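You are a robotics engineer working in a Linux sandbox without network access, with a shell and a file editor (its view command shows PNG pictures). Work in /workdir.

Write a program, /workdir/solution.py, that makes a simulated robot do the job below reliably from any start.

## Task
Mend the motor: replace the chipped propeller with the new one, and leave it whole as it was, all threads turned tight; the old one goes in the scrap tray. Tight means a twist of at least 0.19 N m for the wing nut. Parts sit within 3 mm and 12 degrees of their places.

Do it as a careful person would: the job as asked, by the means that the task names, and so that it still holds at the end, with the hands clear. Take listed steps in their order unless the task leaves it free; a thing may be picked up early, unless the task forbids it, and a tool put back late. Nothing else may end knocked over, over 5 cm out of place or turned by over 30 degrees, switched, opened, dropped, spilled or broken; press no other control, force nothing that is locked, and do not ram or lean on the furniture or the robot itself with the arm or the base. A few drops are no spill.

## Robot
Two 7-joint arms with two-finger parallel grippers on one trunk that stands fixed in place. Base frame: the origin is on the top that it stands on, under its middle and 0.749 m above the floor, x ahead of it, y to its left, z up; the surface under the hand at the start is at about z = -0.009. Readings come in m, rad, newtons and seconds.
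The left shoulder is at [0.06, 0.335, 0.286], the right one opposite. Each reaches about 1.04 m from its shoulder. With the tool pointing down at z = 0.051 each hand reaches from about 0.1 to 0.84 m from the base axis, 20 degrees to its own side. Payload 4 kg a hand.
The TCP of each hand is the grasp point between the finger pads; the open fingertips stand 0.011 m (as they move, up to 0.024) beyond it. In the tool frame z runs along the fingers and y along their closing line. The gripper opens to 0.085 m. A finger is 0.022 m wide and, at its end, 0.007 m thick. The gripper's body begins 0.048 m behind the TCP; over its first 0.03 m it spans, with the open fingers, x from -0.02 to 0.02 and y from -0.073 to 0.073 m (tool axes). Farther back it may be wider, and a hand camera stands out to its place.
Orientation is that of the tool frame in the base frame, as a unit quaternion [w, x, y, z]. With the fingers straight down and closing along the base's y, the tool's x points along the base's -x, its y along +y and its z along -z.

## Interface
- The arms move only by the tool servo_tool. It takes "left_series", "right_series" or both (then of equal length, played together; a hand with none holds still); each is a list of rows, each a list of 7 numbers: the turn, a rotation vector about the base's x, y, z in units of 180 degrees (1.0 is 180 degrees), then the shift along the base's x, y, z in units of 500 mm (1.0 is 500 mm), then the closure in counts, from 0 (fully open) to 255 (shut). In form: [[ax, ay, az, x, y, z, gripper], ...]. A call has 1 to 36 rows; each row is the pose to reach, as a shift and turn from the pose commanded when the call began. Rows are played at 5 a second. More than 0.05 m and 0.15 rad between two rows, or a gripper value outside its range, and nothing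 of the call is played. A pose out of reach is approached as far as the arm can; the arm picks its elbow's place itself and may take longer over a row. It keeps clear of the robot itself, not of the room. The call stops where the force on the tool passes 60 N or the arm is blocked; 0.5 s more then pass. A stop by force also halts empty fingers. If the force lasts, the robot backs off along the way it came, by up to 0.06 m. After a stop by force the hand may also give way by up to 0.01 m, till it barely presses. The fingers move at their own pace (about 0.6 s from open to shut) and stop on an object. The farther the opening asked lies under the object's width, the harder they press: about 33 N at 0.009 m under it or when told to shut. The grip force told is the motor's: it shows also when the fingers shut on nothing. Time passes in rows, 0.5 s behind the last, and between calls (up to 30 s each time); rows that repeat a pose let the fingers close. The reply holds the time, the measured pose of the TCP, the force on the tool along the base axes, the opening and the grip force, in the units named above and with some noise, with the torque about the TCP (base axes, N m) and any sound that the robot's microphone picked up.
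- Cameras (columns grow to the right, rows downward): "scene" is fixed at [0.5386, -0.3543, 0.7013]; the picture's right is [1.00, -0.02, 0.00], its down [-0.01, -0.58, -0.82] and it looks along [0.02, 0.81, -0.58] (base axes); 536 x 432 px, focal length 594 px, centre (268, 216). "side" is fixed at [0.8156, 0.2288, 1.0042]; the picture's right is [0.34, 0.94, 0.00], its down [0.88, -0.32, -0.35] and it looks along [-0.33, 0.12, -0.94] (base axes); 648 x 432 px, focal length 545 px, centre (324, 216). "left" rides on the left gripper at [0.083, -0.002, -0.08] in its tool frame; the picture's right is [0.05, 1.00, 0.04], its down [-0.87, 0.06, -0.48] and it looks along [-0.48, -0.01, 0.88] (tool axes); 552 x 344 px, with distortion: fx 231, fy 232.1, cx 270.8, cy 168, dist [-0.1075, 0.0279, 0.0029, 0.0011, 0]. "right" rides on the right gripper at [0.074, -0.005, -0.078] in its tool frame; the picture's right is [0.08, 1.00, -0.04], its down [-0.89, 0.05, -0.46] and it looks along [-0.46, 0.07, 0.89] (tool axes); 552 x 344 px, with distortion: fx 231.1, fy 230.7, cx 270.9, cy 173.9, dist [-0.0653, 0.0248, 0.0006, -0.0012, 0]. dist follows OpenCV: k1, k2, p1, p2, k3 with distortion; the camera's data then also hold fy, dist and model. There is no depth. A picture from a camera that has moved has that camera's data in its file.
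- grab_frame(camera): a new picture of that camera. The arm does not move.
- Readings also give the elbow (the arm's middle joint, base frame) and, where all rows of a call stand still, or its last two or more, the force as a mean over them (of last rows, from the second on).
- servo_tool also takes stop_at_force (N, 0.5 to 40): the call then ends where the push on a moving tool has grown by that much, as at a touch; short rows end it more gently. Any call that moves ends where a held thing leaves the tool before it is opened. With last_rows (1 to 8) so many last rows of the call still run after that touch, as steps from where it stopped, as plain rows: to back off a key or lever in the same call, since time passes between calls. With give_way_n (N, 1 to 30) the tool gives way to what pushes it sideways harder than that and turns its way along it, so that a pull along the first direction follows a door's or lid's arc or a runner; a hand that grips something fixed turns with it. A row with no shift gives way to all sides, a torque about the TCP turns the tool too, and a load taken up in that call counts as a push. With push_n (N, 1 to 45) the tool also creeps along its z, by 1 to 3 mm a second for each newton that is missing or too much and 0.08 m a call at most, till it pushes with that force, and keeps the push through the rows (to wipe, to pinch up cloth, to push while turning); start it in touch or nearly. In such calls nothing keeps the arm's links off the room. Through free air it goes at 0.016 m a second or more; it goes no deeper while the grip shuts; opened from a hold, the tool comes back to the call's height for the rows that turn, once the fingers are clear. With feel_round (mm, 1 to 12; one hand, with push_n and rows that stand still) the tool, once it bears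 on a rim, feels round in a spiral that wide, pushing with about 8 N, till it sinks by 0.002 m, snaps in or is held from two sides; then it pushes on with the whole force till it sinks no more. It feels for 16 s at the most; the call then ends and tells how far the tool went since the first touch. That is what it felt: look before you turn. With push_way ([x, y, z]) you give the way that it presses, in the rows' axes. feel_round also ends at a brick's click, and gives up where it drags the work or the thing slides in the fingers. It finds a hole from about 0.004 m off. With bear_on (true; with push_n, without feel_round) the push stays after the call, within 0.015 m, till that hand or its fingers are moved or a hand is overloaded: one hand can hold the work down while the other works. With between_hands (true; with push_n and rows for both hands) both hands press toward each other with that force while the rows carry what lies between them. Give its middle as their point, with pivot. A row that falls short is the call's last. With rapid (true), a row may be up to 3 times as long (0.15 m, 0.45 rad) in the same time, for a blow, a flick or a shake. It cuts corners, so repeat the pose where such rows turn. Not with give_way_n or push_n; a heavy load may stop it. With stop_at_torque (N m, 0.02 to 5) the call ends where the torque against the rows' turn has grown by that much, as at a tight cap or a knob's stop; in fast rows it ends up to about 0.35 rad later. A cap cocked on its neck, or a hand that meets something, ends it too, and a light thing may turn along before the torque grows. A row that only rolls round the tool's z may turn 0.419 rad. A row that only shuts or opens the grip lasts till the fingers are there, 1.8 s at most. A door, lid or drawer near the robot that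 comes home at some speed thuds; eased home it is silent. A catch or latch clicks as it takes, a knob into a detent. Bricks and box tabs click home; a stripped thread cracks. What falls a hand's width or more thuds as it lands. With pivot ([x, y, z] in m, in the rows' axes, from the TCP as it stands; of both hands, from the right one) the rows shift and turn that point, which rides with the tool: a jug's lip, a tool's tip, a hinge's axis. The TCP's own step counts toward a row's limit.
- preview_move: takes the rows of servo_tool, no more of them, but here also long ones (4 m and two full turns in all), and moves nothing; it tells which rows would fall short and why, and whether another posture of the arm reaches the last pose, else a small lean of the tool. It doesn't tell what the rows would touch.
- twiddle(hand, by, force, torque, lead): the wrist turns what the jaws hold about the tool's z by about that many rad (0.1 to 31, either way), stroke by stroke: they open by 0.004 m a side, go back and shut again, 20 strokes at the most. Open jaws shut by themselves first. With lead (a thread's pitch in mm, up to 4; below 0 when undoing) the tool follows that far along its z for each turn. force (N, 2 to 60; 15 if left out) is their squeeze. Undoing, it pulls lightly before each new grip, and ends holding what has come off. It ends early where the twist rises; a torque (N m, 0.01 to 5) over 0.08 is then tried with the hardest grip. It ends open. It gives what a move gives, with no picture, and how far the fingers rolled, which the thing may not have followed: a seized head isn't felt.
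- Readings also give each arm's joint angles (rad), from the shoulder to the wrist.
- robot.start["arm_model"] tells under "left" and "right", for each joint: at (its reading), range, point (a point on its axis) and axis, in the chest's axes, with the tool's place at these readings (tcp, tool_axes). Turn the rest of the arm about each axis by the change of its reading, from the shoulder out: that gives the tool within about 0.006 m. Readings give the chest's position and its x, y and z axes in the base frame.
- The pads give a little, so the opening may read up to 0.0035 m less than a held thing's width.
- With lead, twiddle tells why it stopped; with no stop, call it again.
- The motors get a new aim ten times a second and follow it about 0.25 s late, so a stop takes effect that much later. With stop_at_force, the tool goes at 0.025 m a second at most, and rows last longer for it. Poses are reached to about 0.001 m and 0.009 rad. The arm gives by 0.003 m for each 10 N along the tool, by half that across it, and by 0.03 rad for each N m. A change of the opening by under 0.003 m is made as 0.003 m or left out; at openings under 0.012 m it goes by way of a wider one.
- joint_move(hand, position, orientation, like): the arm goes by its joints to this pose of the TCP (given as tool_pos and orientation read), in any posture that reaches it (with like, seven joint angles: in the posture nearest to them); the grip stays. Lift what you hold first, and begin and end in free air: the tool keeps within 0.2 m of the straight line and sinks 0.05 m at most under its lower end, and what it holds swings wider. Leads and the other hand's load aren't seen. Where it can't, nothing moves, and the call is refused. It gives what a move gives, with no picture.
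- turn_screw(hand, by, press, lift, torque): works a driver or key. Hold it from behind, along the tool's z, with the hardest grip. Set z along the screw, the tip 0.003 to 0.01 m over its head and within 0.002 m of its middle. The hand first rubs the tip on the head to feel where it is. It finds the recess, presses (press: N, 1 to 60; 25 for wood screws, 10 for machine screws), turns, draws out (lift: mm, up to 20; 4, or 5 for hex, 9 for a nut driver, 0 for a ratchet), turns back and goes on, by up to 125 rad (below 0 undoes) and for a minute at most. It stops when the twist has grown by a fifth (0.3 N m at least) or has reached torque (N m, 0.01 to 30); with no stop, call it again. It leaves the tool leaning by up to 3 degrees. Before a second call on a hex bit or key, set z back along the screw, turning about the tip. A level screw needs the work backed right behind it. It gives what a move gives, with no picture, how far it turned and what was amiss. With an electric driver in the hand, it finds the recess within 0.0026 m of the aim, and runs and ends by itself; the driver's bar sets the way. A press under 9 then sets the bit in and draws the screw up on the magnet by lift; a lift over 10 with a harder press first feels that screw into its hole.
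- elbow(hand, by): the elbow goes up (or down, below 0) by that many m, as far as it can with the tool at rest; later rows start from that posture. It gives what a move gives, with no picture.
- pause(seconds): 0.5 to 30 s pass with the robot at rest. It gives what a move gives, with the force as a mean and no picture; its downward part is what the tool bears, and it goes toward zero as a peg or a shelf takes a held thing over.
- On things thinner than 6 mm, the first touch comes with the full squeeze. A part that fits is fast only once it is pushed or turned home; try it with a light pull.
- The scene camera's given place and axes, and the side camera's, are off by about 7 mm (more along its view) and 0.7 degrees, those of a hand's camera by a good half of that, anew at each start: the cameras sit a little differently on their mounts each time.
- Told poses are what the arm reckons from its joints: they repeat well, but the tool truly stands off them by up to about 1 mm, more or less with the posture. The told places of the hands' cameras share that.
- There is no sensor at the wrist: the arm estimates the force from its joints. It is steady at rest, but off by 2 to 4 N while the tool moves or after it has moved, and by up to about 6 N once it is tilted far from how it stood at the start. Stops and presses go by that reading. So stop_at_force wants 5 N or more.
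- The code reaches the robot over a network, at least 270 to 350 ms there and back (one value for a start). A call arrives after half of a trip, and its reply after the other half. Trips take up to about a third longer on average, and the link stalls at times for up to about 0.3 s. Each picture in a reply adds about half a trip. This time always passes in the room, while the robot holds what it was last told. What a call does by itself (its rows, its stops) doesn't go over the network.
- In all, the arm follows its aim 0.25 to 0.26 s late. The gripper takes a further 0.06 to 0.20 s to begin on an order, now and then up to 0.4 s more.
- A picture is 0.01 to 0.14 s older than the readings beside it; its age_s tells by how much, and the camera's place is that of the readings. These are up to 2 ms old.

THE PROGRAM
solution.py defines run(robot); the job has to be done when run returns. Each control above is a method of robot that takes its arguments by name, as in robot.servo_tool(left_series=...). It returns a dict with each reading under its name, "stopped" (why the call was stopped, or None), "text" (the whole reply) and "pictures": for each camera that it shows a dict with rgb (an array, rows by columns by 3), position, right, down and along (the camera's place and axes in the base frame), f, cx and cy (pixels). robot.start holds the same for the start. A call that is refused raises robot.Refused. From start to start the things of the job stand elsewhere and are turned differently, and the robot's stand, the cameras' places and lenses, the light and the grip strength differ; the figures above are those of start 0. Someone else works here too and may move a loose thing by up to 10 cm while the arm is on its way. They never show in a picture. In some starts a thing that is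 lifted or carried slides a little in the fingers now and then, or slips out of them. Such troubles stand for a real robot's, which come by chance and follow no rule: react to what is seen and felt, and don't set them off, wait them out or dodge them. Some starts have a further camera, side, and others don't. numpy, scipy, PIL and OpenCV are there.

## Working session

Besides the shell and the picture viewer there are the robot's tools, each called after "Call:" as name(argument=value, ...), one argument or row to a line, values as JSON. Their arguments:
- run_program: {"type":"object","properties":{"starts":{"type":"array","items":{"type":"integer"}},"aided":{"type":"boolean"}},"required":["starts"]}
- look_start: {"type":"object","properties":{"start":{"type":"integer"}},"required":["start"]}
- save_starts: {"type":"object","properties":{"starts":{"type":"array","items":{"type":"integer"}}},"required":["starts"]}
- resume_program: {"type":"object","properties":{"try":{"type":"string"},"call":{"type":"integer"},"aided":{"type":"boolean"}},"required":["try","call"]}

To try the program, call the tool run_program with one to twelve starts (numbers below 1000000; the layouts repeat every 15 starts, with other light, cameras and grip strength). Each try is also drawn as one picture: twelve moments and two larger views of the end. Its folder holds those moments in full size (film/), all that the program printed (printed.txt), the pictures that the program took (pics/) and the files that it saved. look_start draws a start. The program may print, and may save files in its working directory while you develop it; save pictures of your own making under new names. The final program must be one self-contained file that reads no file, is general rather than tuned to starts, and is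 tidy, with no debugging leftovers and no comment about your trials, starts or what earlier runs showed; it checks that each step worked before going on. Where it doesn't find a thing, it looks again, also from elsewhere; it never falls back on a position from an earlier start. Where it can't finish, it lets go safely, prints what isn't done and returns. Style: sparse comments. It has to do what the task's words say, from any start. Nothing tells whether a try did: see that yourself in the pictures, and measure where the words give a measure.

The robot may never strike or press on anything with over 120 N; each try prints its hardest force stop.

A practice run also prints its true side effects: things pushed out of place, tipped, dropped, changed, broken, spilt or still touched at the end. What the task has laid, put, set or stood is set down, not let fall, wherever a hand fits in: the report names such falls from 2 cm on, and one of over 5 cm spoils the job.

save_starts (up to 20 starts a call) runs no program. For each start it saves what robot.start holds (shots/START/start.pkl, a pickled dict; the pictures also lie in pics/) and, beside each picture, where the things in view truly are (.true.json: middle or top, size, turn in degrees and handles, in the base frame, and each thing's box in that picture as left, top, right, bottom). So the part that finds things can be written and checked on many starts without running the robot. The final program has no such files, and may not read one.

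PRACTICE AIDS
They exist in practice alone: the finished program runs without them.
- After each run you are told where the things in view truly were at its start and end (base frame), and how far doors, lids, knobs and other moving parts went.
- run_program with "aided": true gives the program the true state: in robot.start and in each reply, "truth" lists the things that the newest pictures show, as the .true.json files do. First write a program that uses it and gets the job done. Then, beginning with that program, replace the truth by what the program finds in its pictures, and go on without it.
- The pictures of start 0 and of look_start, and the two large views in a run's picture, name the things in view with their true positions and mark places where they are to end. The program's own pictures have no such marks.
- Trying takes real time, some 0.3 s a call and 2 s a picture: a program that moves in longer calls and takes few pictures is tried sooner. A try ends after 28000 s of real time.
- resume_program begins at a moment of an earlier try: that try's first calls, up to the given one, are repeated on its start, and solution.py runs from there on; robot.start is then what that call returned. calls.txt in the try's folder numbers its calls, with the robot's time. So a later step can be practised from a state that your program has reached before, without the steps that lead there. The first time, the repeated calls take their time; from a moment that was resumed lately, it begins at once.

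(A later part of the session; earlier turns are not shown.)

```bash
cd /workdir && sed -n 1,470p dev/p3_job.py
```

```text
class Part:
    """A loose part: its width in the fingers, its middle's depth beyond the TCP, the hand's yaws on it."""

    def __init__(self, name, shape, width, depth, sides, seat):
        self.name, self.shape, self.width, self.depth, self.sides = name, shape, width, depth, np.radians(sides)
        self.half, self.radius = shape.height / 2, np.hypot(*shape.points.T[:2]).max()
        self.seat = seat + self.half
        self.pose, self.stays = None, False

    @property
    def on_side(self):
        least, most = (1.1, 2.0) if self.shape is PROPELLER else (0.6, 2.9)
        return least < tilt_of(self.pose) < most

    @property
    def levelled(self):
        """Its pose as the fingers will make it: they roll a part on its side until it is level."""
        p, R, _ = self.pose
        return Pose(p, R @ rz(bearing(R[2]) - PI / 2) if self.on_side else R)

    def stand(self, R):
        """How high its middle is over what it rests on."""
        return -np.min(self.shape.points @ R[2])

    def settled(self, pose):
        """The pose that it rocks into when it is let go leaning on an edge."""
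        p, R, _ = pose
        flat = Pose(at(p - 1.2 * self.half * R[:, 2], p[2] - self.stand(R) + self.half), swing(R[:, 2], UP) @ R)
        return flat if tilt_of(pose) < 1 else pose

    def across(self, R):
        """Its width between the fingers when it is turned by R in the tool frame."""
        x, y, _ = R @ self.shape.points.T
        return np.ptp(y[np.abs(x) < 0.015])

    def fits_in(self, grip):
        """Whether it can be put on the shaft in a grip; a propeller may need turning over first."""
        askew = np.arccos(np.clip(abs(grip.R[2, 2]) if self.shape is PROPELLER else -grip.R[2, 2], -1, 1))
        firm = grip.p[2] < self.depth + 0.004 and self.across(grip.R) > self.width - 0.005
        square = askew < 0.04 and abs(grip.R[0, 0]) < 0.04 and abs(grip.p[0]) < 0.001
        return firm and not self.on_side and (square if self.shape is NUT else askew < 0.5)


CARRY = 0.182
ALL_ROUND = np.arange(12) * PI / 6
EITHER_WAY = [rz(yaw) @ face for yaw in (0, PI) for face in turns_of(1, [0, PI])]
SIDES_ON_SIDE = [turn(way * PI / 2 * np.eye(3)[axis]) for axis in (0, 2) for way in (-1, 1)]
ANY_WAY = [tool(yaw, lean) for yaw in np.arange(24) * PI / 12 for lean in np.linspace(-1, 0.6, 9)]
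BY_BLADE = turn([PI / 2 + 0.27, 0, 0]) @ turn([0, -PI / 2, 0])
# The room that knuckles, wrist and camera sweep on the way in, in the tool frame, and points round it all.
HAND = np.array([box((-0.02, 0.02), (-0.07, 0.07), (-0.2, -0.045)),
                 box((-0.042, 0.042), (-0.047, 0.047), (-0.33, -0.08)),
                 box((0.055, 0.105), (-0.024, 0.024), (-0.2, -0.068))])
SWEPT = box((-0.045, 0.105), (-0.05, 0.05), (-0.06, -0.13, -0.2, -0.27, -0.35))
# Points on the motor, with the blades along x: its leg, clamp, board, fin, body, blades and shaft.
LEG = box((-0.011, 0.011), (0.06, 0.075), (0.048,))
MOTOR = np.vstack([LEG, box(np.linspace(-0.04, 0.04, 7), (0.087, 0.113), (0.035, 0.065)),
                   box((-0.062, 0.062), np.linspace(-0.061, 0.125, 20), (0.009,)),
                   box(np.linspace(-0.052, 0.052, 11), (-0.061, 0.125), (0.009,)),
                   box((0,), np.linspace(-0.085, -0.045, 5), (0.025, 0.04, 0.057)),
                   ring(0.036, 0.03, 20), ring(0.036, 0.06, 20),
                   box(np.linspace(-0.095, 0.095, 14), (-0.02, 0.02), (0.09,)), [SHAFT_END * UP]])
# Where things can lie on it: the middle's y, half the length along x and half that along y.
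BOARD, CLAMP, BLADES = (0.032, 0.062, 0.093), (0.1, 0.04, 0.012), (0.0, 0.1, 0.035)
TRAY_RIM = np.vstack([box((-0.063, 0.063), np.linspace(-0.123, 0.123, 26), (0.019,)),
                      box(np.linspace(-0.053, 0.053, 11), (-0.123, 0.123), (0.019,))])


def hand_pose(pose, grip):
    """The TCP's pose for a part's pose; grip is the part's pose in the tool frame."""
    R = pose.R @ grip.R.T
    return pose.p - R @ grip.p, R


def gap(boxes, points):
    """The least distance from some points to some boxes."""
    return np.maximum(boxes[:, :1] - points, points - boxes[:, -1:]).max(2).min()


def finger_gap(width, points):
    """The least distance from some points in the tool frame to the fingers at an opening."""
    half, tip = width / 2, tip_length(width)
    return gap(np.array([[(-0.011, half, -0.045), (0.011, half + 0.007, tip)],
                         [(-0.015, half + 0.004, -0.045), (0.015, half + 0.026, tip - 0.022)]]),
               np.column_stack([np.abs(points[:, :2]), points[:, 2]]))


def grip_on(pose, p, R):
    return Pose((pose.p - p) @ R, R.T @ pose.R)


class Job:
    def __init__(self, robot):
        self.robot = robot
        self.arms = [Arm(robot, side) for side in ("left", "right")]
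        self.arm, self.helper = self.arms
        self.fix = np.zeros(6)
        self.nut = Part("wing nut", NUT, 0.044, 0.017, [0, 90, 180, 270], NUT_SEAT)
        self.washer = Part("washer", WASHER, 0.028, 0.0215, np.arange(0, 360, 30), WASHER_SEAT)
        self.old = Part("chipped propeller", PROPELLER, 0.052, 0.011, [-15, 15, 165, 195], PROPELLER_SEAT)
        self.new = Part("new propeller", PROPELLER, 0.052, 0.011, [-15, 15, 165, 195], PROPELLER_SEAT)
        self.held = self.grip = self.girth = self.tray = None
        self.grid, self.clutter = np.zeros((1, 1, 3)), np.zeros((1, 1))

    # Seeing

    def look(self):
        arm = self.arm
        reply = self.robot.grab_frame(camera=arm.side)
        shot(self, reply)  #D
        return View(reply["pictures"][arm.side], self.fix, finger_boxes(arm.p, arm.R, arm.opening))

    def look_past(self):
        """A picture in which whatever the hand holds is masked."""
        view = self.look()
        if self.held:
            held, shape = self.held_pose(), self.held.shape
            view.fingers += [held.p + 1.1 * shape.points[piece] @ held.R.T for piece in shape.pieces]
        return view

    def look_from(self, p, roll):
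        self.arm.move(p, tool(self.arm.mid_yaw(p) + roll), rest=2)
        self.check_hold()
        return self.look_past()

    def choose_arm(self, p):
        """Work with the arm that is nearer to p, and take the other out of its way."""
        self.arm, self.helper = sorted(self.arms, key=lambda arm: span(arm.shoulder, p))
        self.helper.step_aside()
        self.arm.hang_over(p)

    def likely_places(self):
        hands = {arm.side: finger_boxes(arm.p, arm.R, arm.opening) for arm in self.arms}
        yield from motor_places([View(picture, fingers=hands.get(camera, ()))
                                 for camera, picture in self.robot.start["pictures"].items()])[:3]
        for angle in (0.6, 1.1, 0.1, -0.6, -1.1):
            p = at(0.58 * heading(angle), 0.4)
            self.choose_arm(p)
            yield from motor_places([self.look_from(p, roll) for roll in (-PI / 2, PI / 2)])[:2]

    def find_motor(self):
        """Pictures of the motor from all round, with the rough poses of its nut and propeller."""
        for near in self.likely_places():
            if min(span(arm.shoulder, near) for arm in self.arms) > 0.68:
                continue
            self.choose_arm(near)
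            way = 1 if self.arm.roll_now() > 0 else -1
            views = [self.look_from(at(near, 0.315), way * roll) for roll in (2.1, 0, -2.1)]
            found = next(filter(None, (motor_in(view, near) for view in views)), None)
            if found:
                p = found[0].p
                outward = heading(bearing(p - self.arm.shoulder))
                for roll, aside in ((-PI / 2, 0.05), (-PI / 2, 0), (0, 0), (PI / 2, 0), (PI / 2, 0.05)):
                    views.append(self.look_from(p + aside * outward + (0.052 + 0.6 * aside) * UP, way * roll))
                return (views, *found)
        raise Failed("the motor is nowhere in sight")

    def survey(self):
        views, nut, old = self.find_motor()
        arm = self.arm
        fix, nut = calibrate(views, nut, 0.01)
        saw('cal0', 'wing nut', nut)  #D

        # The fingertips on the wings give the height, which the pictures leave open.
        arm.move(nut.p + 0.05 * UP, tool(self.wing_yaw(nut, PI / 4)), width=0.028)
        arm.move(nut.p + 0.016 * UP, speed=0.008, rest=0, stop_at_force=6)
        show(arm, 'touch %s' % arm.read('joint angles'))  #D
        rise = arm.p[2] - tip_length(arm.opening) - self.nut.half - nut.p[2]
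        if not arm.reply["stopped"] or rise > 0.02:
            raise Failed("the wing nut is not where it was seen")
        arm.move(arm.p + 0.02 * UP)
        self.fix, nut = calibrate(views, Pose(nut.p + rise * UP, nut.R), 1e-4,
                                  fix + np.r_[views[0].axes[2] * rise, 0, 0, 0])
        self.nut.pose = nut
        self.old.pose = old = fit(PROPELLER, views, Pose(nut.p - 0.0375 * UP, old.R), ON_SHAFT)
        self.bench = old.p[2] - self.old.seat
        self.shaft = at(nut.p, self.bench)
        self.motor = Pose(self.shaft, min((old.R, old.R @ rz(PI)), key=lambda R: sum(
            view.sample(view.project(self.shaft + LEG @ R.T)).sum() for view in views[:3])))
        log('motor yaw', np.degrees(yaw_of(self.motor)).round())  #D
        self.washer.pose = self.shaft_goals(self.washer)[0]
        self.slant = arm.slant(self.shaft + (self.nut.seat + self.nut.depth) * UP)
        saw('cal', 'wing nut', nut); saw('cal', 'chipped propeller', old); log('bench', self.bench, 'fix', self.fix.round(4), 'slant', np.degrees(turn_vector(self.slant)).round(1))  #D

        self.tray = self.tray_in(views[:3]) or self.search(self.tray_in, self.shaft, "scrap tray")
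        self.new.pose = self.part_in(self.new, views[:3])
        if not self.new.pose:
            self.find(self.new)
        saw('cal', 'scrap tray', self.tray); saw('cal', 'new propeller', self.new.pose)  #D
        self.map_bench(views[:3])

    def tray_in(self, views):
        """The scrap tray, if the pictures show it; once known, it is sought only near where it was."""
        z, known = self.bench + 0.02, self.tray
        turns = [known.R @ rz(angle) for angle in np.linspace(-0.7, 0.7, 21)] if known else turns_of(45)
        peaks = [peak for view in views for peak in outline_peaks(TRAY, view, at(view.eye, z), 0.42, 0.004, turns, 2)]
        guesses = [Pose(at(peak.p, z - 0.009), peak.R) for peak in peaks]
        if known:
            guesses = [known] + [guess for guess in guesses if span(guess.p, known.p) < 0.12]
        tray = best_fit(TRAY, views, guesses, LEVEL)
        saw('tray_in', 'scrap tray', tray)  #D
        return tray if tray.score > (0.2 if known else 0.38) else None

    def part_in(self, part, views):
        """The pose of a part, lying about in any way or back on the shaft, if the pictures show it."""
        z = self.bench + part.half + 0.003
        other = {self.old: self.new, self.new: self.old}.get(part)
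        guesses = [Pose(view.on_level(view.project(guess.p), z + up), guess.R)
                   for view in views for guess in sightings(part.shape, view, z) for up in (0, 0.014)]
        guesses = [guess for guess in guesses if not other or span(guess.p, other.pose.p) > 0.04]
        for up, perch in () if other else ((0.055, CLAMP), (0.09, BLADES)):
            guesses += [guess for view in views for guess in sightings(part.shape, view, z + up)
                        if self.is_over(guess.p, *perch)]
        poses = [self.at_rest(part, best_fit(part.shape, views, group, LOOSE))
                 for group in ([g for g in guesses if is_flat(g)], [g for g in guesses if not is_flat(g)])]
        if part is self.washer:
            under = at(np.mean([view.eye for view in views], 0), self.bench + part.radius)
            p, R, score = upright_washer(views, under, 0.3)
            poses.append(Pose(at(p, self.ground(p) + part.radius), R, score))
        if part.pose and span(part.pose.p, self.shaft) < 0.02:
            poses.append(self.on_shaft(part, views, turns_of(20), part.seat + np.array([0, 0.008])))
        for pose in poses: saw('part_in', part.name, pose)  #D
        return max((pose for pose in poses if pose.score > self.proof_needed(part, pose)),
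                   key=lambda pose: pose.score - self.proof_needed(part, pose), default=None)

    def proof_needed(self, part, pose):
        """The score that a sighting must have; much else looks like a washer, above all like one that leans."""
        clutter = self.clutter[self.cells(pose.p)]
        proof = 0.45 if part.shape is PROPELLER and abs(pose.R[2, 2]) > 0.5 else 0.55
        if part is self.washer and not is_flat(pose) and not is_upright(pose):
            proof = max(0.52, 0.63 + 20 * min(abs(self.aloft(part, pose)), 0.008) + clutter)
        return proof + 0.1 * (clutter > 0.03)

    def is_over(self, p, y, half_x, half_y):
        return footprint(p - y * self.motor.R[:, 1], self.motor, half_x, half_y)

    def ground(self, p):
        """The height of what is under a place: the bench, the tray's floor, the motor's board or its clamp."""
        in_tray = footprint(p, self.tray, 0.06, 0.12)
        return self.bench + 0.0035 * in_tray + 0.012 * self.is_over(p, *BOARD) + 0.046 * self.is_over(p, *CLAMP)

    def aloft(self, part, pose):
        return pose.p[2] - part.stand(pose.R) - self.ground(pose.p)

    def at_rest(self, part, pose):
        """Take a pose that is all but flat, on its side or on the ground as truly so."""
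        p, R, score = pose
        if part.radius * np.hypot(*R[:2, 2]) < 0.0035:
            pose = Pose(p, swing(R[:, 2], np.sign(R[2, 2]) * UP) @ R, score)
        elif part is self.nut and abs(R[2, 2]) < 0.3 and p[2] < self.ground(p) + 0.015:
            roll = wrap(PI / 2 - bearing(R[2]), PI)
            R = swing(R[:, 2], heading(bearing(R[:, 2]))) @ R @ rz(np.clip(roll, -WING_DOWN, WING_DOWN) - roll)
            pose = Pose(p, R, score)
        aloft = self.aloft(part, pose)
        resting = aloft < 0.005 if is_flat(pose) else abs(aloft) < 0.004 and part.shape is not PROPELLER
        return Pose(p - resting * aloft * UP, pose.R, score)

    def search(self, finder, near, name):
        """Look all round from over a place and from beside it, until the finder has something."""
        arm = self.arm
        for p in at(near, self.bench) + np.vstack([0.22 * UP, 0.33 * UP, ring(0.2, 0.33, 4)]):
            cramped = self.overhang(p + ring(0.06, 0, 8)) or self.overreach(p + ring(0.1, 0, 8))
            if arm.room(p, DOWN) > 0.01 and not cramped:
                arm.move(at(arm.p, max(arm.p[2], p[2])))
                way = 1 if arm.roll_now() > 0 else -1
                found = finder([self.look_from(p, way * roll) for roll in (2.1, 0, -2.1)])
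                if found:
                    arm.move(at(found.p, p[2]))
                    return found
        raise Failed(f"the {name} is nowhere in sight")

    def find(self, part):
        self.rise()
        self.arm.jaws(0.085)
        near = part.pose.p if part.pose else self.shaft
        part.pose = self.search(lambda views: self.part_in(part, views), near, part.name)
        part.stays = np.linalg.norm(part.pose.p - near) < 0.004

    def map_bench(self, views):
        """Note for each cell round the motor how far it lies inside the bare bench, and among unknown things."""
        plans = [view.plan(self.shaft, 0.45, CELL) for view in views]
        self.grid = grid = plans[0][2]
        sample = footprint(grid, self.new.pose, 0.12, 0.08)
        bare, blocked = np.zeros_like(sample), np.zeros_like(sample)
        for image, valid, _ in sorted(plans, key=lambda plan: -np.sum(plan[1] & sample)):
            if np.sum(valid & sample) > 50:
                cells = bare_bench(image, valid & sample)
                bare, blocked = bare | valid & cells, blocked | valid & ~cells
                sample = bare & ~blocked
        free = ndimage.binary_opening(bare & ~blocked & ~footprint(grid, self.tray, 0.07, 0.13), iterations=2)
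        labels, _ = ndimage.label(free)
        away = np.linalg.norm(grid - self.shaft, axis=2)
        free &= np.isin(labels, labels[(away < 0.11) | footprint(grid, self.new.pose, 0.08, 0.06)])
        known = (away < 0.15) | footprint(grid, self.tray, 0.1, 0.16) | footprint(grid, self.new.pose, 0.13, 0.06)
        self.free, self.clutter = depth_in(free), depth_in(~(free | known))

    def cells(self, points):
        cells = np.round((points - self.grid[0, 0])[..., :2] / CELL).astype(int)
        return tuple(np.clip(cells, 0, len(self.grid) - 1).T)

    def overhang(self, points):
        """How far some points reach in among the unknown things, which may be tall."""
        heights = points[:, 2] - self.bench
        depths = self.clutter[self.cells(points)] + 0.015 - 0.35 * heights
        return np.max(depths[heights < 0.28], initial=0)

    def overreach(self, points):
        """How far some points reach past the far side of the known bench, where there may be a wall."""
        shoulder = self.arm.shoulder
        far = (span(points.T, self.shaft) > 0.26) & (span(points.T, shoulder) > span(self.shaft, shoulder))
        return np.max(self.clutter[self.cells(points)][far] - 0.025, initial=0)

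    def on_shaft(self, part, views, turns, heights):
        """The pose of a part that sits on the shaft at about one of some heights."""
        return best_fit(part.shape, views, [Pose(self.shaft + z * UP, R) for z in heights for R in turns], ON_SHAFT)

    # Gripping and carrying

    @property
    def obstacles(self):
        return np.vstack([self.shaft + MOTOR @ self.motor.R.T, at(self.tray.p, self.bench) + TRAY_RIM @ self.tray.R.T])

    def strain(self, p, R):
        """How awkward a pose of the hand is: for the joints, and for keeping off the things about."""
        roll = abs(self.arm.roll(p, bearing(R[:, 1]) - PI / 2))
        lean = np.arccos(np.clip(-R[2, 2], -1, 1))
        clearance = min(gap(HAND, (self.obstacles - p) @ R), p[2] + np.min(HAND @ R[2]) - self.bench)
        swept = p + SWEPT @ R.T
        overhang = max(self.overhang(swept), 2 * self.overreach(swept - 0.11 * R[:, 2]))
        return (200 * max(0, 0.008 - self.arm.room(p, R)) + 0.05 * roll + 10 * max(0, roll - 2.5)
                + 0.5 * lean * (1 + lean) + 100 * max(0, 0.015 - clearance) + 5 * (clearance < 0)
                + 30 * (overhang + min(overhang, 0.04)))

    def hindrance(self, p, R, width):
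        """How hard it is to bring the fingers, at an opening, into a pose."""
        return (600 * max(0, 0.004 - finger_gap(width, (self.obstacles - p) @ R))
                + 200 * max(0, 0.008 - self.arm.room(at(p - 0.11 * R[:, 2], self.bench + CARRY), R)))

    def is_awkward(self, p, R, width):
        return abs(R[2, 1]) > 0.3 or self.hindrance(p, R, width + 0.012) > 0.6

    def easiest(self, goals, grip):
        """The cost of the goal that is easiest to reach and most upright, and that goal."""
        return min(((self.strain(*hand_pose(goal, grip)) + 1.3 * tilt_of(goal) ** 2, goal) for goal in goals),
                   key=lambda option: option[0], default=(0, None))

    def grip_option(self, part, R, blocked, aside=0.0):
        """The cost and the grip for a hand turned by R; blocked tells on which lines the tips met things, how high."""
        pose = part.levelled
        top = pose.p[2] + (0 if part.on_side else part.stand(-pose.R) - 0.0045)
        heights = [z for line, z in blocked if abs(R[:, 1] @ line) > 0.8]
        floor = max([self.bench, pose.p[2] - part.stand(pose.R)] + [z for z in heights if z < top])
        width = part.across(R.T @ pose.R)
        unfit = 0.7 * (width < part.width - 0.005) + 60 * abs(aside)
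        if part is self.washer and not part.on_side:
            # Leaning fingers reach down to a flat washer with their lower corners only.
            aside = -0.008 * np.clip(2 * R[2, 0], -1, 1)
        spare = pose.p[2] - aside * R[2, 0] - floor - 0.001 - tip_droop(R, width)
        least = 0.024 * (part.shape is PROPELLER) if part.on_side else part.depth
        depth = max(least, tip_length(width) + spare / R[2, 2])
        grip = Pose(np.array([aside, 0, depth]), R.T @ pose.R)
        p, _ = hand_pose(pose, grip)
        hindered = sum(2 if z > floor else 0.5 for z in heights) + self.hindrance(p, R, width + 0.012)
        return self.strain(p, R) + 30 * grip.p[2] + hindered + unfit + (not part.fits_in(grip)), grip

    def choose_grip(self, part, goals, blocked=()):
        """The way to hold a part that suits both where it is and where it goes."""
        pose, sides = part.levelled, SIDES_ON_SIDE if part.on_side else map(rz, part.sides)
        leans = [lean for lean in np.radians(np.arange(-180, 180, 3))
                 if part.shape is not PROPELLER or abs(np.sin(lean)) < 0.46]
        turns = [pose.R @ side @ tool(0, lean) for side in sides for lean in leans]
        options = [self.grip_option(part, R, blocked)
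                   for R in turns if R[2, 2] < -0.45 and part.across(R.T @ pose.R) < 0.07]
        _, grip = min(options, key=lambda option: option[0] + self.easiest(goals, option[1])[0], default=(0, None))
        if part is self.nut and (blocked or self.is_awkward(*hand_pose(pose, grip), part.across(grip.R))):
            # A nut that is hemmed in is taken in any way that the fingers get round it.
            options = [self.grip_option(part, R, blocked, aside) for R in ANY_WAY for aside in (-0.006, 0, 0.006)]
            _, grip = min(options, key=lambda option: option[0])
        if not grip or self.arm.room(*hand_pose(pose, grip)) < 0:
            raise Failed(f"the {part.name} lies out of reach")
        return grip

    def check_hold(self):
        arm = self.arm
        if self.held and (arm.opening < self.girth - 0.008 or "left the tool" in (arm.reply["stopped"] or "")):
            show(self.arm, 'DROPPED')  #D
            self.held.pose = self.held_pose()
            self.let_go()
            raise Lost

    def held_pose(self):
        return Pose(self.arm.p + self.arm.R @ self.grip.p, self.arm.R @ self.grip.R)

    def go(self, p, R=None, **options):
        stopped = self.arm.move(p, R, **options)
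        show(self.arm, 'go')  #D
        self.check_hold()
        if self.arm.reply["stopped"] and "stop_at_force" not in options:
            raise Failed(f"the arm was stopped: {stopped}")
        return stopped

    def lower(self, p, R, force=7):
        """Go slowly down toward a pose; True if something was met on the way."""
        return bool(self.go(p, R, speed=0.012, rest=0, stop_at_force=force))

    def rise(self):
        p, top = self.arm.aim[0], self.bench + CARRY
        if p[2] < top - 0.005:
            self.go(at(p, top), speed=0.05 if span(p, self.shaft) < 0.02 else 0.12, rest=0)

    def go_over(self, p, R, width=None):
        """Go at carrying height; where the straight way passes too near the shoulder, by a wider one."""
        arm = self.arm
        self.rise()
        if not self.held:
            arm.unwind()
        for _ in range(3):
            self.go(at(p, self.bench + CARRY), R, width=width, speed=0.15)
            if span(arm.p, p) < 0.01:
                return
            self.go(arm.p + 0.08 * heading(bearing(arm.p - arm.shoulder)), tool(split(arm.R)[0]))
        raise Failed("the arm cannot reach")

    def close_on(self, part, grip):
        """Shut the fingers; they open again unless they stop at the part's width."""
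        self.held, self.grip, self.girth, part.stays = part, grip, part.across(grip.R), False
        self.arm.jaws(0)
        show(self.arm, 'closed')  #D
        if abs(self.arm.opening - self.girth) > 0.0035:
            self.let_go()
        return bool(self.held)

    def let_go(self):
        self.held = None
        self.arm.jaws(self.girth + 0.016)

    def regard(self):
        """See how the held part lies in the fingers now; most likely it has only slid down or turned."""
        self.check_hold()
        arm, shape, held, views = self.arm, self.held.shape, self.held_pose(), [self.look()]
        slid = best_fit(shape, views, [Pose(held.p - drop * UP, held.R @ rz(yaw))
                                       for drop in np.arange(5) * 0.0045 for yaw in (0, -0.13, 0.13)], SLID)
        tipped = best_fit(shape, views, [Pose(slid.p + x * arm.R[:, 0], turn(tip * arm.R[:, 1]) @ slid.R)
                                         for x in (-0.004, 0, 0.004) for tip in (-0.25, 0, 0.25)], IN_HAND, arm.R)
        seen = tipped if tipped.score > slid.score + 0.1 else slid
        saw('regard', self.held.name, seen); log('   shift', ((seen.p - held.p) @ arm.R * 1e3).round(1), 'turn', np.degrees(turn_vector(seen.R @ held.R.T) @ arm.R).round(1), 'TIPPED' if seen is tipped else '')  #D
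        if seen.score > 0.4:
            self.grip = grip_on(seen, arm.p, arm.R)

    def is_mounted(self, part):
        return span(part.pose.p, self.shaft) < 0.004

    def still_there(self, part):
        """Look at a part again; False if it is not where it should be."""
        if part is self.washer and is_upright(part.pose):
            seen = upright_washer([self.look()], part.pose.p, 0.03)
            saw('again', part.name, seen)  #D
            return seen.score > 0.4 and span(seen.p, part.pose.p) < 0.01
        flat = is_flat(part.pose) and self.aloft(part, part.pose) < 0.001
        slack = ON_SHAFT if self.is_mounted(part) else LEVEL if flat else ROLLED if is_upright(part.pose) else LEANING
        pose = self.at_rest(part, fit(part.shape, [self.look()], part.pose, slack, frame=rz(yaw_of(part.pose))))
        saw('again', part.name, pose)  #D
        if pose.score < max(0.28, 0.58 * (part.pose.score or 0.6)):
            return False
        part.pose = pose
        return True

    def follow(self, part, grip, R):
        """The hand's pose on a part after another look; one that was missed but had stayed is taken as hidden."""
        was = part.pose
```

```bash
cd /workdir && sed -n 470,910p dev/p3_job.py
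```

```text
        was = part.pose
        if not self.still_there(part) and not part.stays:
            raise Lost
        if part is not self.washer:
            R = rz(turn_vector(part.pose.R @ was.R.T)[2]) @ R
        return part.pose.p - R @ grip.p, R

    def reach_for(self, part, grip, spare):
        """Bring the fingers round a part and ease them up to it; False if they meet something else."""
        arm, girth = self.arm, part.across(grip.R)
        p, R = hand_pose(part.levelled, grip)
        self.go_over(p - 0.11 * R[:, 2], R, width=girth + spare)
        for back in (0.11, 0.055, 0) if R[2, 2] > -0.9 else (0.055, 0):
            p, R = self.follow(part, grip, R)
            stopped = arm.move(p - back * R[:, 2], R, speed=0.025, stop_at_force=10 if back else 8)
            show(arm, 'reach')  #D
            if stopped and np.linalg.norm(arm.p - p) > 0.003:
                return False
        if not stopped:
            arm.settle(*self.follow(part, grip, R), 0.0007)
        arm.play([(*arm.aim, girth + slack) for slack in (0.007, 0.0035, 0)])
        show(arm, 'eased')  #D
        if arm.opening > girth + 0.0035:
            arm.jaws(girth + spare)
            return False
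        return True

    def drag_out(self, part):
        """Draw a part that is hemmed in away from the things about, with the shut fingertips on its top."""
        middle, obstacles = part.pose.p, self.obstacles
        top, walls = middle + part.stand(-part.pose.R) * UP, obstacles[obstacles[:, 2] > self.ground(middle)]
        way = max(ring(1, 0), key=lambda way: min(np.linalg.norm(middle + far * way - walls, axis=1).min() - 0.4 * far
                                                  for far in (0.02, 0.04, 0.06)))
        p, R = min(((top - R @ [-0.009 * np.clip(5 * R[2, 0], -1, 1), 0, tip_length(0)], R) for R in ANY_WAY),
                   key=lambda pose: self.strain(*pose) + self.hindrance(*pose, 0.012))
        self.go_over(p - 0.11 * R[:, 2], R, width=0)
        legs = (self.go(p + 0.004 * UP - back * R[:, 2], R, speed=0.025, stop_at_force=8) for back in (0.11, 0))
        if not any(legs) and self.lower(p - 0.022 * UP, R):
            self.go(self.arm.p - 0.0015 * UP, R, speed=0.02)
            self.go(self.arm.aim[0] + 0.055 * way, R, speed=0.02, stop_at_force=12)
        self.go(self.arm.p - 0.095 * R[:, 2], speed=0.12, rest=0)
        self.find(part)

    def pick_up(self, part, goals):
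        """Take a part from where it lies, trying other grips where one is blocked or the part sticks."""
        arm, blocked = self.arm, []
        for attempt in range(9):
            if len(blocked) == 2 + attempt // 3 and part.shape is not PROPELLER:
                self.drag_out(part)
                blocked = []
            if tilt_of(part.pose) > 0.6:
                goals = () if part.shape is PROPELLER else self.bench_goals(part)
            grip = self.choose_grip(part, goals, blocked)
            tight = blocked or span(self.obstacles.T, part.pose.p).min() < 0.055
            try:
                reached = self.reach_for(part, grip, 0.012 if tight else 0.024)
                blocked.append((arm.R[:, 1], self.bench - 0.01 if reached else arm.tips))
                if reached and self.close_on(part, grip):
                    if self.go(arm.p - 0.012 * arm.R[:, 2], speed=0.025, rest=0, stop_at_force=15):
                        self.let_go()
                self.held or log('   BLOCKED at', round((blocked[-1][1] - self.bench) * 1e3, 1))  #D
            finally:
                self.go(arm.p - 0.095 * arm.R[:, 2], speed=0.12, rest=0)
            if self.held:
                return
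            self.find(part)
        raise Failed(f"the {part.name} could not be picked up")

    def turn_over(self, part):
        """Have the other hand take the held propeller by a blade, roll it over and give it back."""
        helper, middle = self.helper, at([0.42, 0], self.bench + 0.38)
        above = at(self.arm.p, middle[2])
        offered = rz(bearing(helper.shoulder - middle)) @ turn([0, -PI / 4, 0])
        _, pose = self.easiest([Pose(middle, offered @ R) for R in EITHER_WAY], self.grip)
        self.go(above)
        self.go(*hand_pose(pose, self.grip))
        self.regard()
        p, R = hand_pose(pose, self.grip)
        self.go(p, R, speed=0.025)
        pinch, clear = (middle + out * offered[:, 0] for out in (0.078, 0.15))
        try:
            helper.move(clear, offered @ BY_BLADE, width=0.04)
            show(helper, 'helper')  #D
            helper.move(pinch, speed=0.04)
            helper.jaws(0)
            show(helper, 'helper'); self.look()  #D
            if helper.opening < 0.001:
                raise Failed(f"the {part.name} could not be turned over")
            self.let_go()
            self.go(p - 0.06 * R[:, 2])
            helper.spin(pinch, offered @ BY_BLADE @ rz(PI))
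            show(helper, 'helper')  #D
            part.pose = pose = Pose(middle, pose.R @ turn([PI, 0, 0]))
            self.go(p, speed=0.025, stop_at_force=10)
            if not self.close_on(part, grip_on(pose, p, R)):
                raise Lost
        finally:
            helper.jaws(0.04)
            helper.move(clear)
            helper.step_aside()
            show(helper, 'helper')  #D
        self.regard()
        self.go(above, tool(self.arm.mid_yaw(above)))

    def fetch(self, part, goals):
        """Take a part in a good grip; one that is tumbled or hemmed in is first set right on the open bench."""
        for _ in range(6):
            self.pick_up(part, goals)
            if part.fits_in(self.grip):
                return self.turn_over(part) if part is self.new and self.grip.R[2, 2] > 0 else None
            self.park(part)
        raise Failed(f"the {part.name} cannot be set the right way up")

    def work_round(self, p, R, push, radius, twist=0.0):
        """Circle round the line through p with a light push along it, to free a part that catches on the shaft."""
        centre = at(p, self.arm.p[2] + push)
        angles = np.linspace(0, 2 * PI, 25 if twist else 9)
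        self.arm.play([(centre + radius * heading(a), rz(twist * np.sin(a)) @ R) for a in angles] + [(centre, R)])
        show(self.arm, 'WORKED')  #D
        self.check_hold()

    def draw_up(self, p, R):
        """Slide the held part up and off the shaft."""
        for attempt in range(8):
            if not self.go(at(p, self.bench + CARRY), R, speed=0.025, stop_at_force=8 + 4 * attempt):
                return
            self.work_round(p, R, 0.0025, 0.001 + 0.0002 * attempt)
        raise Failed(f"the {self.held.name} does not come off the shaft")

    def pull_off(self, part, goals):
        grip = self.choose_grip(part, goals)
        p, R = hand_pose(part.pose, grip)
        self.go_over(p, R, width=part.width + 0.022)
        self.go(p + 0.025 * UP, R, speed=0.08)
        self.arm.settle(p + 0.025 * UP, R, 0.001)
        self.go(p, R, speed=0.02, stop_at_force=8)
        if self.arm.p[2] > p[2] + 0.002 or not self.close_on(part, grip):
            raise Lost
        self.draw_up(p, R)

    def bears_at(self, goal, within):
        """Whether the held part is down in a pose; where the hand stopped early, the part may have slid in it."""
        if self.held_pose().p[2] > goal.p[2] + within:
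            self.regard()
        return self.held_pose().p[2] < goal.p[2] + within

    def set_down(self, goal, within):
        """Lower the held part into a pose until it bears; False if it does not bear close to it."""
        self.go(*hand_pose(Pose(goal.p + 0.035 * UP, goal.R), self.grip), speed=0.12)
        self.regard()
        p, R = hand_pose(goal, self.grip)
        self.go(p + 0.03 * UP, R, speed=0.05)
        if self.lower(p - 0.02 * UP, R) and self.bears_at(goal, within):
            self.let_go()
            if abs(R[2, 1]) > 0.5:
                self.go(self.arm.p - 0.05 * R[:, 2] - 0.015 * UP, speed=0.04)
        self.rise()
        return not self.held

    def bench_goals(self, part):
        """Poses for a part on the bare bench near the motor, within easy reach and clear of the other things."""
        def distance(p):
            return np.linalg.norm((self.grid - p)[..., :2], axis=2)

        clear = self.free
        for other in {self.nut, self.washer, self.old, self.new} - {part}:
            clear = np.minimum(clear, distance(other.pose.p) - max(other.radius, 0.03))
        away, out = distance(self.shaft), distance(self.arm.shoulder)
        cost = np.where((away > 0.13) & (out > 0.28) & (out < 0.66) & (clear > max(part.radius, 0.025)),
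                        away + 0.3 * np.abs(self.grid[..., 1]) - 5 * np.minimum(clear, 0.06), np.inf)
        if np.isinf(cost.min()):
            raise Failed("there is no free place on the bench")
        spot = self.grid[np.unravel_index(np.argmin(cost), cost.shape)]
        # A part that is still to be stood up has to be turned the way that the hand can lean.
        best = sorted(ALL_ROUND, key=lambda way: self.strain(spot + 0.022 * UP, tool(way, 0.7)))[:3]
        tilts = {0: ALL_ROUND, 0.8 if part.shape is PROPELLER else 0.45: ALL_ROUND, PI / 2: best}
        tilts.update({ON_WINGS: best, PI: best} if part is self.nut else {PI: ALL_ROUND})
        turns = [rz(way) @ turn([0, tilt, 0]) @ rz(spin)
                 for tilt, ways in tilts.items() for way in ways for spin in (-PI / 2, PI / 2)]
        return [Pose(spot + part.stand(R) * UP, R) for R in turns]

    def looks_bare(self, spot):
        image, valid, _ = self.look_past().plan(spot, 0.025, CELL)
        valid = ndimage.binary_erosion(valid, iterations=2, border_value=1)
        log('spot', spot.round(3), 'clear', self.free[self.cells(spot)], 'valid', valid.mean(), valid.any() and np.mean(valid & ~bare_bench(image, valid)))  #D
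        return not valid.any() or np.mean(valid & ~bare_bench(image, valid)) < 0.1

    def park(self, part):
        for _ in range(5):
            _, goal = self.easiest(self.bench_goals(part), self.grip)
            spot = at(goal.p, self.bench)
            self.go_over(*hand_pose(goal, self.grip))
            if self.looks_bare(spot) and self.set_down(goal, 0.01):
                part.pose = part.settled(goal)
                return
            self.free = np.minimum(self.free, np.linalg.norm(self.grid - spot, axis=2) - 0.03)
        raise Failed(f"the {part.name} could not be set down")

    # The steps of the job

    def transfer(self, part, put, goals=()):
        """Take a part and put it somewhere; look for it and begin again if it does not end there."""
        keep(self, put.__name__.strip("<>") + '_' + part.name)  #D
        for _ in range(9):
            with suppress(Lost):
                log('== take', part.name)  #D
                if not self.is_mounted(part):
                    (self.pick_up if put == self.park else self.fetch)(part, goals)
                elif part is self.nut:
                    self.undo_nut()
                else:
                    self.pull_off(part, goals)
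                log('== put', part.name)  #D
                put(part)
                if self.still_there(part):
                    return
            print(f"The {part.name} is not where it should be; looking for it.")
            keep(self, 'drop%d' % self.arm.reply['time'])  #D
            self.find(part)
        raise Failed(f"the {part.name} keeps getting away")

    def tray_goals(self):
        p = at(self.tray.p, self.ground(self.tray.p) + self.old.half)
        return [Pose(p, self.tray.R @ rz(PI / 2) @ R) for R in EITHER_WAY]

    def shaft_goals(self, part):
        yaws = yaw_of(self.motor) + (np.array([0, PI]) if part.shape is PROPELLER else ALL_ROUND)
        return [Pose(self.shaft + part.seat * UP, rz(yaw)) for yaw in yaws]

    def scrap(self, part):
        for _ in range(4):
            _, goal = self.easiest(self.tray_goals(), self.grip)
            self.go_over(*hand_pose(goal, self.grip))
            tray = fit(TRAY, [self.look_past()], self.tray, LEVEL)
            saw('tray', 'scrap tray', tray)  #D
            if tray.score > 0.18 and span(tray.p, self.tray.p) < 0.01 and self.set_down(goal, 0.005):
                part.pose = goal
                return
            self.tray = self.search(self.tray_in, self.tray.p, "scrap tray")
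        raise Failed("the chipped propeller could not be set down in the tray")

    def onto_shaft(self, goal):
        """Bring the held part down over the shaft's end; returns the hand's pose for the goal, and if it is on."""
        arm, part = self.arm, self.held
        self.go_over(*hand_pose(goal, self.grip))
        self.regard()
        p, R = hand_pose(goal, self.grip)
        end = p[2] + SHAFT_END + part.half - part.seat
        entered = end - (0.001 if part is self.nut else 0.0035)
        self.go(at(p, end + 0.008), R, speed=0.04)
        arm.settle(at(p, end + 0.008), R)
        self.lower(p - 0.006 * UP, R)
        log('past end', part.name, round((end - arm.p[2]) * 1e3, 1))  #D
        if arm.p[2] > entered:
            self.work_round(p, R, -0.002, 0.0012)
            self.lower(p - 0.006 * UP, R)
        if arm.p[2] > entered:
            arm.play([arm.aim] * 3, push_n=10, feel_round=5, push_way=[0, 0, -1])
            show(self.arm, 'FEEL')  #D
            p = at(arm.p, p[2]) if arm.p[2] < entered else p
            self.lower(p - 0.006 * UP, R)
        return p, R, arm.p[2] < entered

    def mount(self, part):
        """Slide the held part down to its seat; if it will not go, set it aside to be gripped afresh."""
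        _, goal = self.easiest(self.shaft_goals(part), self.grip)
        p, R, entered = self.onto_shaft(goal)
        for attempt in range(6 * entered):
            low, held = self.bears_at(goal, 0.012), self.held_pose()
            if low:
                felt = held.p[2] - goal.p[2]
                seen = self.on_shaft(part, [self.look()], [rz(yaw_of(held))], [part.seat + felt / 2])
                saw('mounted', part.name, seen); log('over seat', round((seen.p[2] - goal.p[2]) * 1e3, 1), round((held.p[2] - goal.p[2]) * 1e3, 1))  #D
                if seen.p[2] - goal.p[2] < (0.003 if felt < 0.002 else 0.002):
                    part.pose = goal
                    self.let_go()
                    return self.rise()
            on_pin = low and part is self.new
            self.work_round(p, R, -0.0025, 0.001 + 0.0002 * attempt, 0.08 * attempt * on_pin)
            self.lower(p - 0.006 * UP, R, 7 + 3 * attempt)
        self.draw_up(p, R)
        self.park(part)
        raise Lost

    def wing_yaw(self, nut, roll):
        """The hand's yaw for gripping the nut by its wing tips, as near to a roll of the wrist as may be."""
        wanted = self.arm.mid_yaw(nut.p) + roll
        return wanted + wrap(yaw_of(nut) + PI / 2 - wanted, PI)

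    def grip_wings(self, roll):
        """Take the nut on the shaft by its wing tips."""
        nut, grip = self.nut, Pose(self.nut.depth * UP, tool(PI / 2).T)
        for _ in range(3):
            pose = Pose(at(self.shaft, nut.pose.p[2]), self.slant @ rz(self.wing_yaw(nut.pose, roll) - PI / 2))
            p, R = hand_pose(pose, grip)
            if np.linalg.norm(self.arm.p - p) > 0.006:
                self.go_over(p, R, width=nut.width + 0.018)
                self.go(p, R, speed=0.025, stop_at_force=8)
            else:
                self.arm.spin(p, R)
            self.arm.settle(p, R, 0.001)
            if self.close_on(nut, grip):
                nut.pose = pose
                return
            self.rise()
            self.see_nut()
        raise Failed("the wing nut cannot be gripped")

    def see_nut(self):
        """Check on the nut on the shaft; returns how far it stands over its seat."""
        nut = self.nut
        for _ in range(2):
            seen = self.on_shaft(nut, [self.look()], rz(yaw_of(nut.pose)) @ turns_of(6), [nut.pose.p[2] - self.bench])
            saw('nut', 'wing nut', seen); log('   height', round((nut.pose.p[2] - self.bench - nut.seat) * 1e3, 1), 'seen', round((seen.p[2] - self.bench - nut.seat) * 1e3, 1))  #D
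            if seen.score > 0.4:
                nut.pose = Pose((nut.pose.p + seen.p) / 2, seen.R)
                return nut.pose.p[2] - self.bench - nut.seat
            self.rise()
        raise Lost

    def turn_nut(self, angle, step, **options):
        """Turn the held nut about the shaft, following its thread; True if the turn was stopped."""
        p, R = self.nut.pose[:2]
        angles = np.linspace(0, angle, int(np.ceil(abs(angle) / step)) + 1)[1:]
        stopped = self.arm.play([hand_pose(Pose(p + PITCH * a / (2 * PI) * UP, R @ rz(a)), self.grip)
                                 for a in [*angles, angle]], **options)
        show(self.arm, 'turned')  #D
        if stopped:
            angle += wrap(yaw_of(self.held_pose()) - bearing((R @ rz(angle))[:, 0]) + angle / 2) - angle / 2
        self.nut.pose = Pose(p + PITCH * angle / (2 * PI) * UP, R @ rz(angle))
        return bool(stopped)

    def nut_is_fast(self):
        """Try the held nut with a light pull."""
        p, R = hand_pose(self.nut.pose, self.grip)
        z = self.arm.p[2]
        self.go(at(p, z + 0.0035), R, speed=0.01)
        log('   pulled', round((self.arm.p[2] - z) * 1e3, 1))  #D
        if self.arm.p[2] > z + 0.0007:
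            return False
        self.go(at(p, z), R, speed=0.04, rest=0)
        return True

    def undo_nut(self):
        height = self.nut.pose.p[2] - self.bench - self.nut.seat
        for _ in range(24):
            self.grip_wings(-1.0)
            self.turn_nut(PI / 2 - self.arm.roll_now(), 0.38)
            if height > 0.005 and not self.nut_is_fast():
                return self.draw_up(*self.arm.aim)
            self.let_go()
            height = self.see_nut()
        raise Failed("the wing nut does not come off")

    def start_nut(self, nut):
        """Set the held nut on the shaft, its wings along the blades, and turn it until the thread holds it."""
        yaw = self.wing_yaw(self.motor, 1.1)
        for attempt in range(5):
            R = self.slant @ rz(bearing((tool(yaw) @ self.grip.R)[:, 0]))
            self.onto_shaft(Pose(self.shaft + nut.seat * UP, R))
            nut.pose = Pose(self.shaft if attempt % 2 == 0 else self.held_pose().p, R)
            stroke = -2.4 - self.arm.roll_now()
            for _ in range(2):
                nut.pose = Pose(at(nut.pose.p, self.held_pose().p[2] - 0.002), nut.pose.R)
                self.turn_nut(stroke / 2, 0.14, stop_at_torque=0.45)
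            if self.nut_is_fast():
                nut.pose = Pose(at(self.shaft, self.held_pose().p[2]), nut.pose.R)
                return self.let_go()
            yaw = self.arm.mid_yaw(self.shaft) + 2.4
        raise Failed("the wing nut does not take the thread")

    def let_go_of_twist(self):
        """The twist that the hand had on the nut, from what is lost of it on letting go."""
        before = self.arm.read("moment")[2]
        self.let_go()
        log('   twist', round(before - self.arm.read("moment")[2], 2))  #D
        return before - self.arm.read("moment")[2]

    def screw_on(self, nut):
        """Run the nut down by half turns, then tighten it in small steps until it no longer follows."""
        self.start_nut(nut)
        twist, height = 0.0, self.see_nut()
        for _ in range(40):
            snug, before = twist > 0.16, yaw_of(nut.pose)
            step, torque = (0.1, 0.27) if height < 0.0025 else (0.38, 0.45)
            self.grip_wings(max(self.arm.roll_now(), -0.5) if snug else 1.0)
            if snug or self.turn_nut(-PI / 2 - self.arm.roll_now(), step, stop_at_torque=torque):
                self.turn_nut(-0.1, 0.035)
            twist, height = self.let_go_of_twist(), self.see_nut()
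            if snug and twist > 0.33 and height < 0.0025 and wrap(before - yaw_of(nut.pose), PI) < 0.05:
                print(f"The wing nut stands against a twist of {twist:.2f} N m.")
                return self.rise()
        raise Failed("the wing nut does not get tight")

    def check_tray(self):
        self.go(at(self.old.pose.p, self.bench + 0.25))
        if not self.still_there(self.old):
            self.find(self.old)
            self.tray = self.search(self.tray_in, self.tray.p, "scrap tray")
        if not footprint(self.old.pose.p, self.tray, 0.035, 0.04):
            self.transfer(self.old, self.scrap, self.tray_goals())

    def withdraw(self):
        """Leave the work with an empty hand; what it holds is set down, or left on the shaft if it sticks there."""
        arm = self.arm
        with suppress(Failed, self.robot.Refused):
            if self.held and not self.go(at(arm.p, self.bench + CARRY), speed=0.025, stop_at_force=10):
                self.park(self.held)
        with suppress(self.robot.Refused):
            if self.held:
                arm.move(at(arm.p, self.bench), speed=0.02, stop_at_force=7)
                self.let_go()
            arm.move(at(arm.p, max(arm.p[2], 0.3)), speed=0.05)

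    def steps(self):
        nut, washer, old, new = self.nut, self.washer, self.old, self.new
        return [("find the motor", self.survey),
                ("take off the wing nut", lambda: self.transfer(nut, self.park)),
                ("take off the washer", lambda: self.transfer(washer, self.park)),
                ("scrap the chipped propeller", lambda: self.transfer(old, self.scrap, self.tray_goals())),
                ("fit the new propeller", lambda: self.transfer(new, self.mount, self.shaft_goals(new))),
                ("fit the washer", lambda: self.transfer(washer, self.mount, self.shaft_goals(washer))),
                ("screw the wing nut tight", lambda: self.transfer(nut, self.screw_on)),
                ("check the scrap tray", self.check_tray)]


def run(robot):
    job = Job(robot)
    steps = job.steps()
    try:
        while steps:
            steps[0][1]()
            steps.pop(0)
        print("The propeller is replaced and the wing nut is tight.")
    except Exception as error:
        print(f"Stopped: {error}. Not done: {', '.join(name for name, _ in steps)}.")
    job.withdraw()
```

```bash
cd /workdir && ls runs | tail -15; cat dev/brief.sh; cat dev/x14.py; cat dev/dbg.py
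```

```text
106_start531
107_start526
108_start528
109_start533
109_start534
109_start535
109_start536
109_start537
109_start538
109_start539
109_start540
109_start541
109_start542
109_start543
109_start544
#!/bin/bash
grep -E "== |part_in|again|BLOCKED|DROPPED|regard|closed|stopped|JOINTS|spot|reach\b.*out of" runs/$1/log.txt | grep -v -E "part_in.*score 0.[0-4]" | sed -E 's/ err \[[^]]*\]//; s/ Mz [-0-9.]+//; s/stopped in row [0-9]+ \([a-z ]+\): the /STOP /; s/ roll [-0-9.]+//; s/ t=[0-9.]+//; s/wing nut //' | cut -c1-135
def run(robot):
    rng=np.random.default_rng(int(abs(robot.start['left_tool_pos'][0]*1e4+robot.start['right_tool_pos'][2]*1e7)))
    job=Job(robot); job.survey(); job.transfer(job.nut,job.park); part=job.nut
    def toss(part):
        a=rng.uniform(0,2*PI)
        p=job.shaft+rng.uniform(0.02,0.10)*heading(a); R=tool(job.arm.mid_yaw(p))
        job.go_over(p,R)
        job.arm.jaws(part.width+0.004); job.arm.jaws(part.width+0.01); job.arm.jaws(0); job.check_hold()
    import io,contextlib
    for k,part in enumerate([job.nut,job.washer]*2+[job.nut]):
        n=[0]
        def put(part):
            n[0]+=1
            return toss(part) if n[0]<=1 else job.park(part)
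        try:
            with contextlib.redirect_stdout(io.StringIO()): job.transfer(part,put)
            print('OK',end=' ')
        except Failed as e:
            print('END',e); break
    job.withdraw()
import pickle
np.set_printoptions(suppress=True,linewidth=250)
_log=open('log.txt','w'); _shots=[]; _truth={}
def log(*a): print(*a,file=_log,flush=True)
def show(a,tag):
    y,l=split(a.R)
    log('  ',tag,'t=%.1f'%a.reply['time'],'p',a.p,'err',((a.p-a.aim[0])*1000).round(1),'yaw %.1f roll %.2f'%(np.degrees(y),a.roll_now()),'lean',np.degrees(l[:2]).round(1),'F',a.read('force'),'Mz',a.read('moment')[2],'open',a.opening,str(a.reply['stopped'] or '')[:130],
      [l[:200] for l in a.reply['text'].split('\n') if not l.startswith(('left_','right_','chest','time','left joints','right joints','stopped'))] or '')
def shot(job,g):
    a=job.arm
    _truth.clear(); _truth.update({t['name']:t for t in g.get('truth') or []})
    _shots.append(dict(side=a.side,p=a.p,R=a.R,opening=a.opening,fix=job.fix,truth=g.get('truth'),bench=getattr(job,'bench',None),shaft=getattr(job,'shaft',None),time=a.reply['time']))
    pickle.dump(_shots,open('meta.pkl','wb'))
def saw(tag,name,f):
    if f is None: return log(tag,name,'#%d'%(len(_shots)-1),'None')
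    t=_truth.get({'washer':'zinc anode washer'}.get(name,name))
    e='' if not t else 'ERR %s yaw %.1f tilt %s'%(((f.p-(t.get('centre') or t['top']))*1e3).round(1),np.degrees(wrap(yaw_of(f)-np.radians(t['yaw'] or 0),PI)),t.get('tilt'))
    log(tag,name,'#%d'%(len(_shots)-1),f.p.round(4),'yaw %.1f tilt %.1f score %.2f'%(np.degrees(yaw_of(f)),np.degrees(np.arccos(np.clip(f.R[2,2],-1,1))),f.score),e)


def keep(job,tag):
    def plain(v):
        if isinstance(v,Pose): return ('Pose',tuple(v))
        if isinstance(v,(Part,Arm)): return ('ref',getattr(v,'name',None) or v.side)
        return v
    d=dict(job={k:plain(v) for k,v in job.__dict__.items() if k not in('robot','arms','nut','washer','old','new','parts')},
           parts={k:plain(getattr(job,k).pose) for k in('nut','washer','old','new')},arms=[(a.aim,a.width) for a in job.arms],model=job.robot.start['arm_model'],time=job.arm.reply['time'])
    pickle.dump(d,open('state_%s.pkl'%tag.replace(' ','_'),'wb')); log('STATE',tag,'t=%.1f'%job.arm.reply['time'],job.arm.read('joint angles'))
def restore(robot,path):
    d=pickle.load(open(path,'rb')); robot.start['arm_model']=d['model']; job=Job(robot)
    refs={getattr(v,'name',None) or v.side:v for v in [job.nut,job.washer,job.old,job.new,*job.arms]}
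    def back(v):
        if isinstance(v,tuple) and isinstance(v[0],str): return Pose(*v[1]) if v[0]=='Pose' else refs[v[1]]
        return v
    for k,v in d['job'].items(): k=='obstacles' or setattr(job,k,back(v))
    for k,v in d['parts'].items(): getattr(job,k).pose=back(v)
    if hasattr(job,'inside'):
        job.free=job.inside; g=job.grid
        job.clutter=depth_in(~((job.inside>0)|(np.linalg.norm(g-job.shaft,axis=2)<0.15)|footprint(g,job.tray,0.1,0.16)|footprint(g,job.new.pose,0.13,0.06)))
    if hasattr(job,'pin'):
        job.motor=Pose(job.shaft,min((rz(job.pin),rz(job.pin+PI)),key=lambda R:job.free[job.cells(job.shaft+box((-0.04,0.04),(0.1,0.12),(0,))@R.T)].sum()))
        job.obstacles=job.shaft+MOTOR@job.motor.R.T; log('motor yaw',np.degrees(yaw_of(job.motor)))
    job.helper=[a for a in job.arms if a is not job.arm][0]
    for a,(aim,w) in zip(job.arms,d['arms']): a.aim,a.width=aim,w
    return job
```

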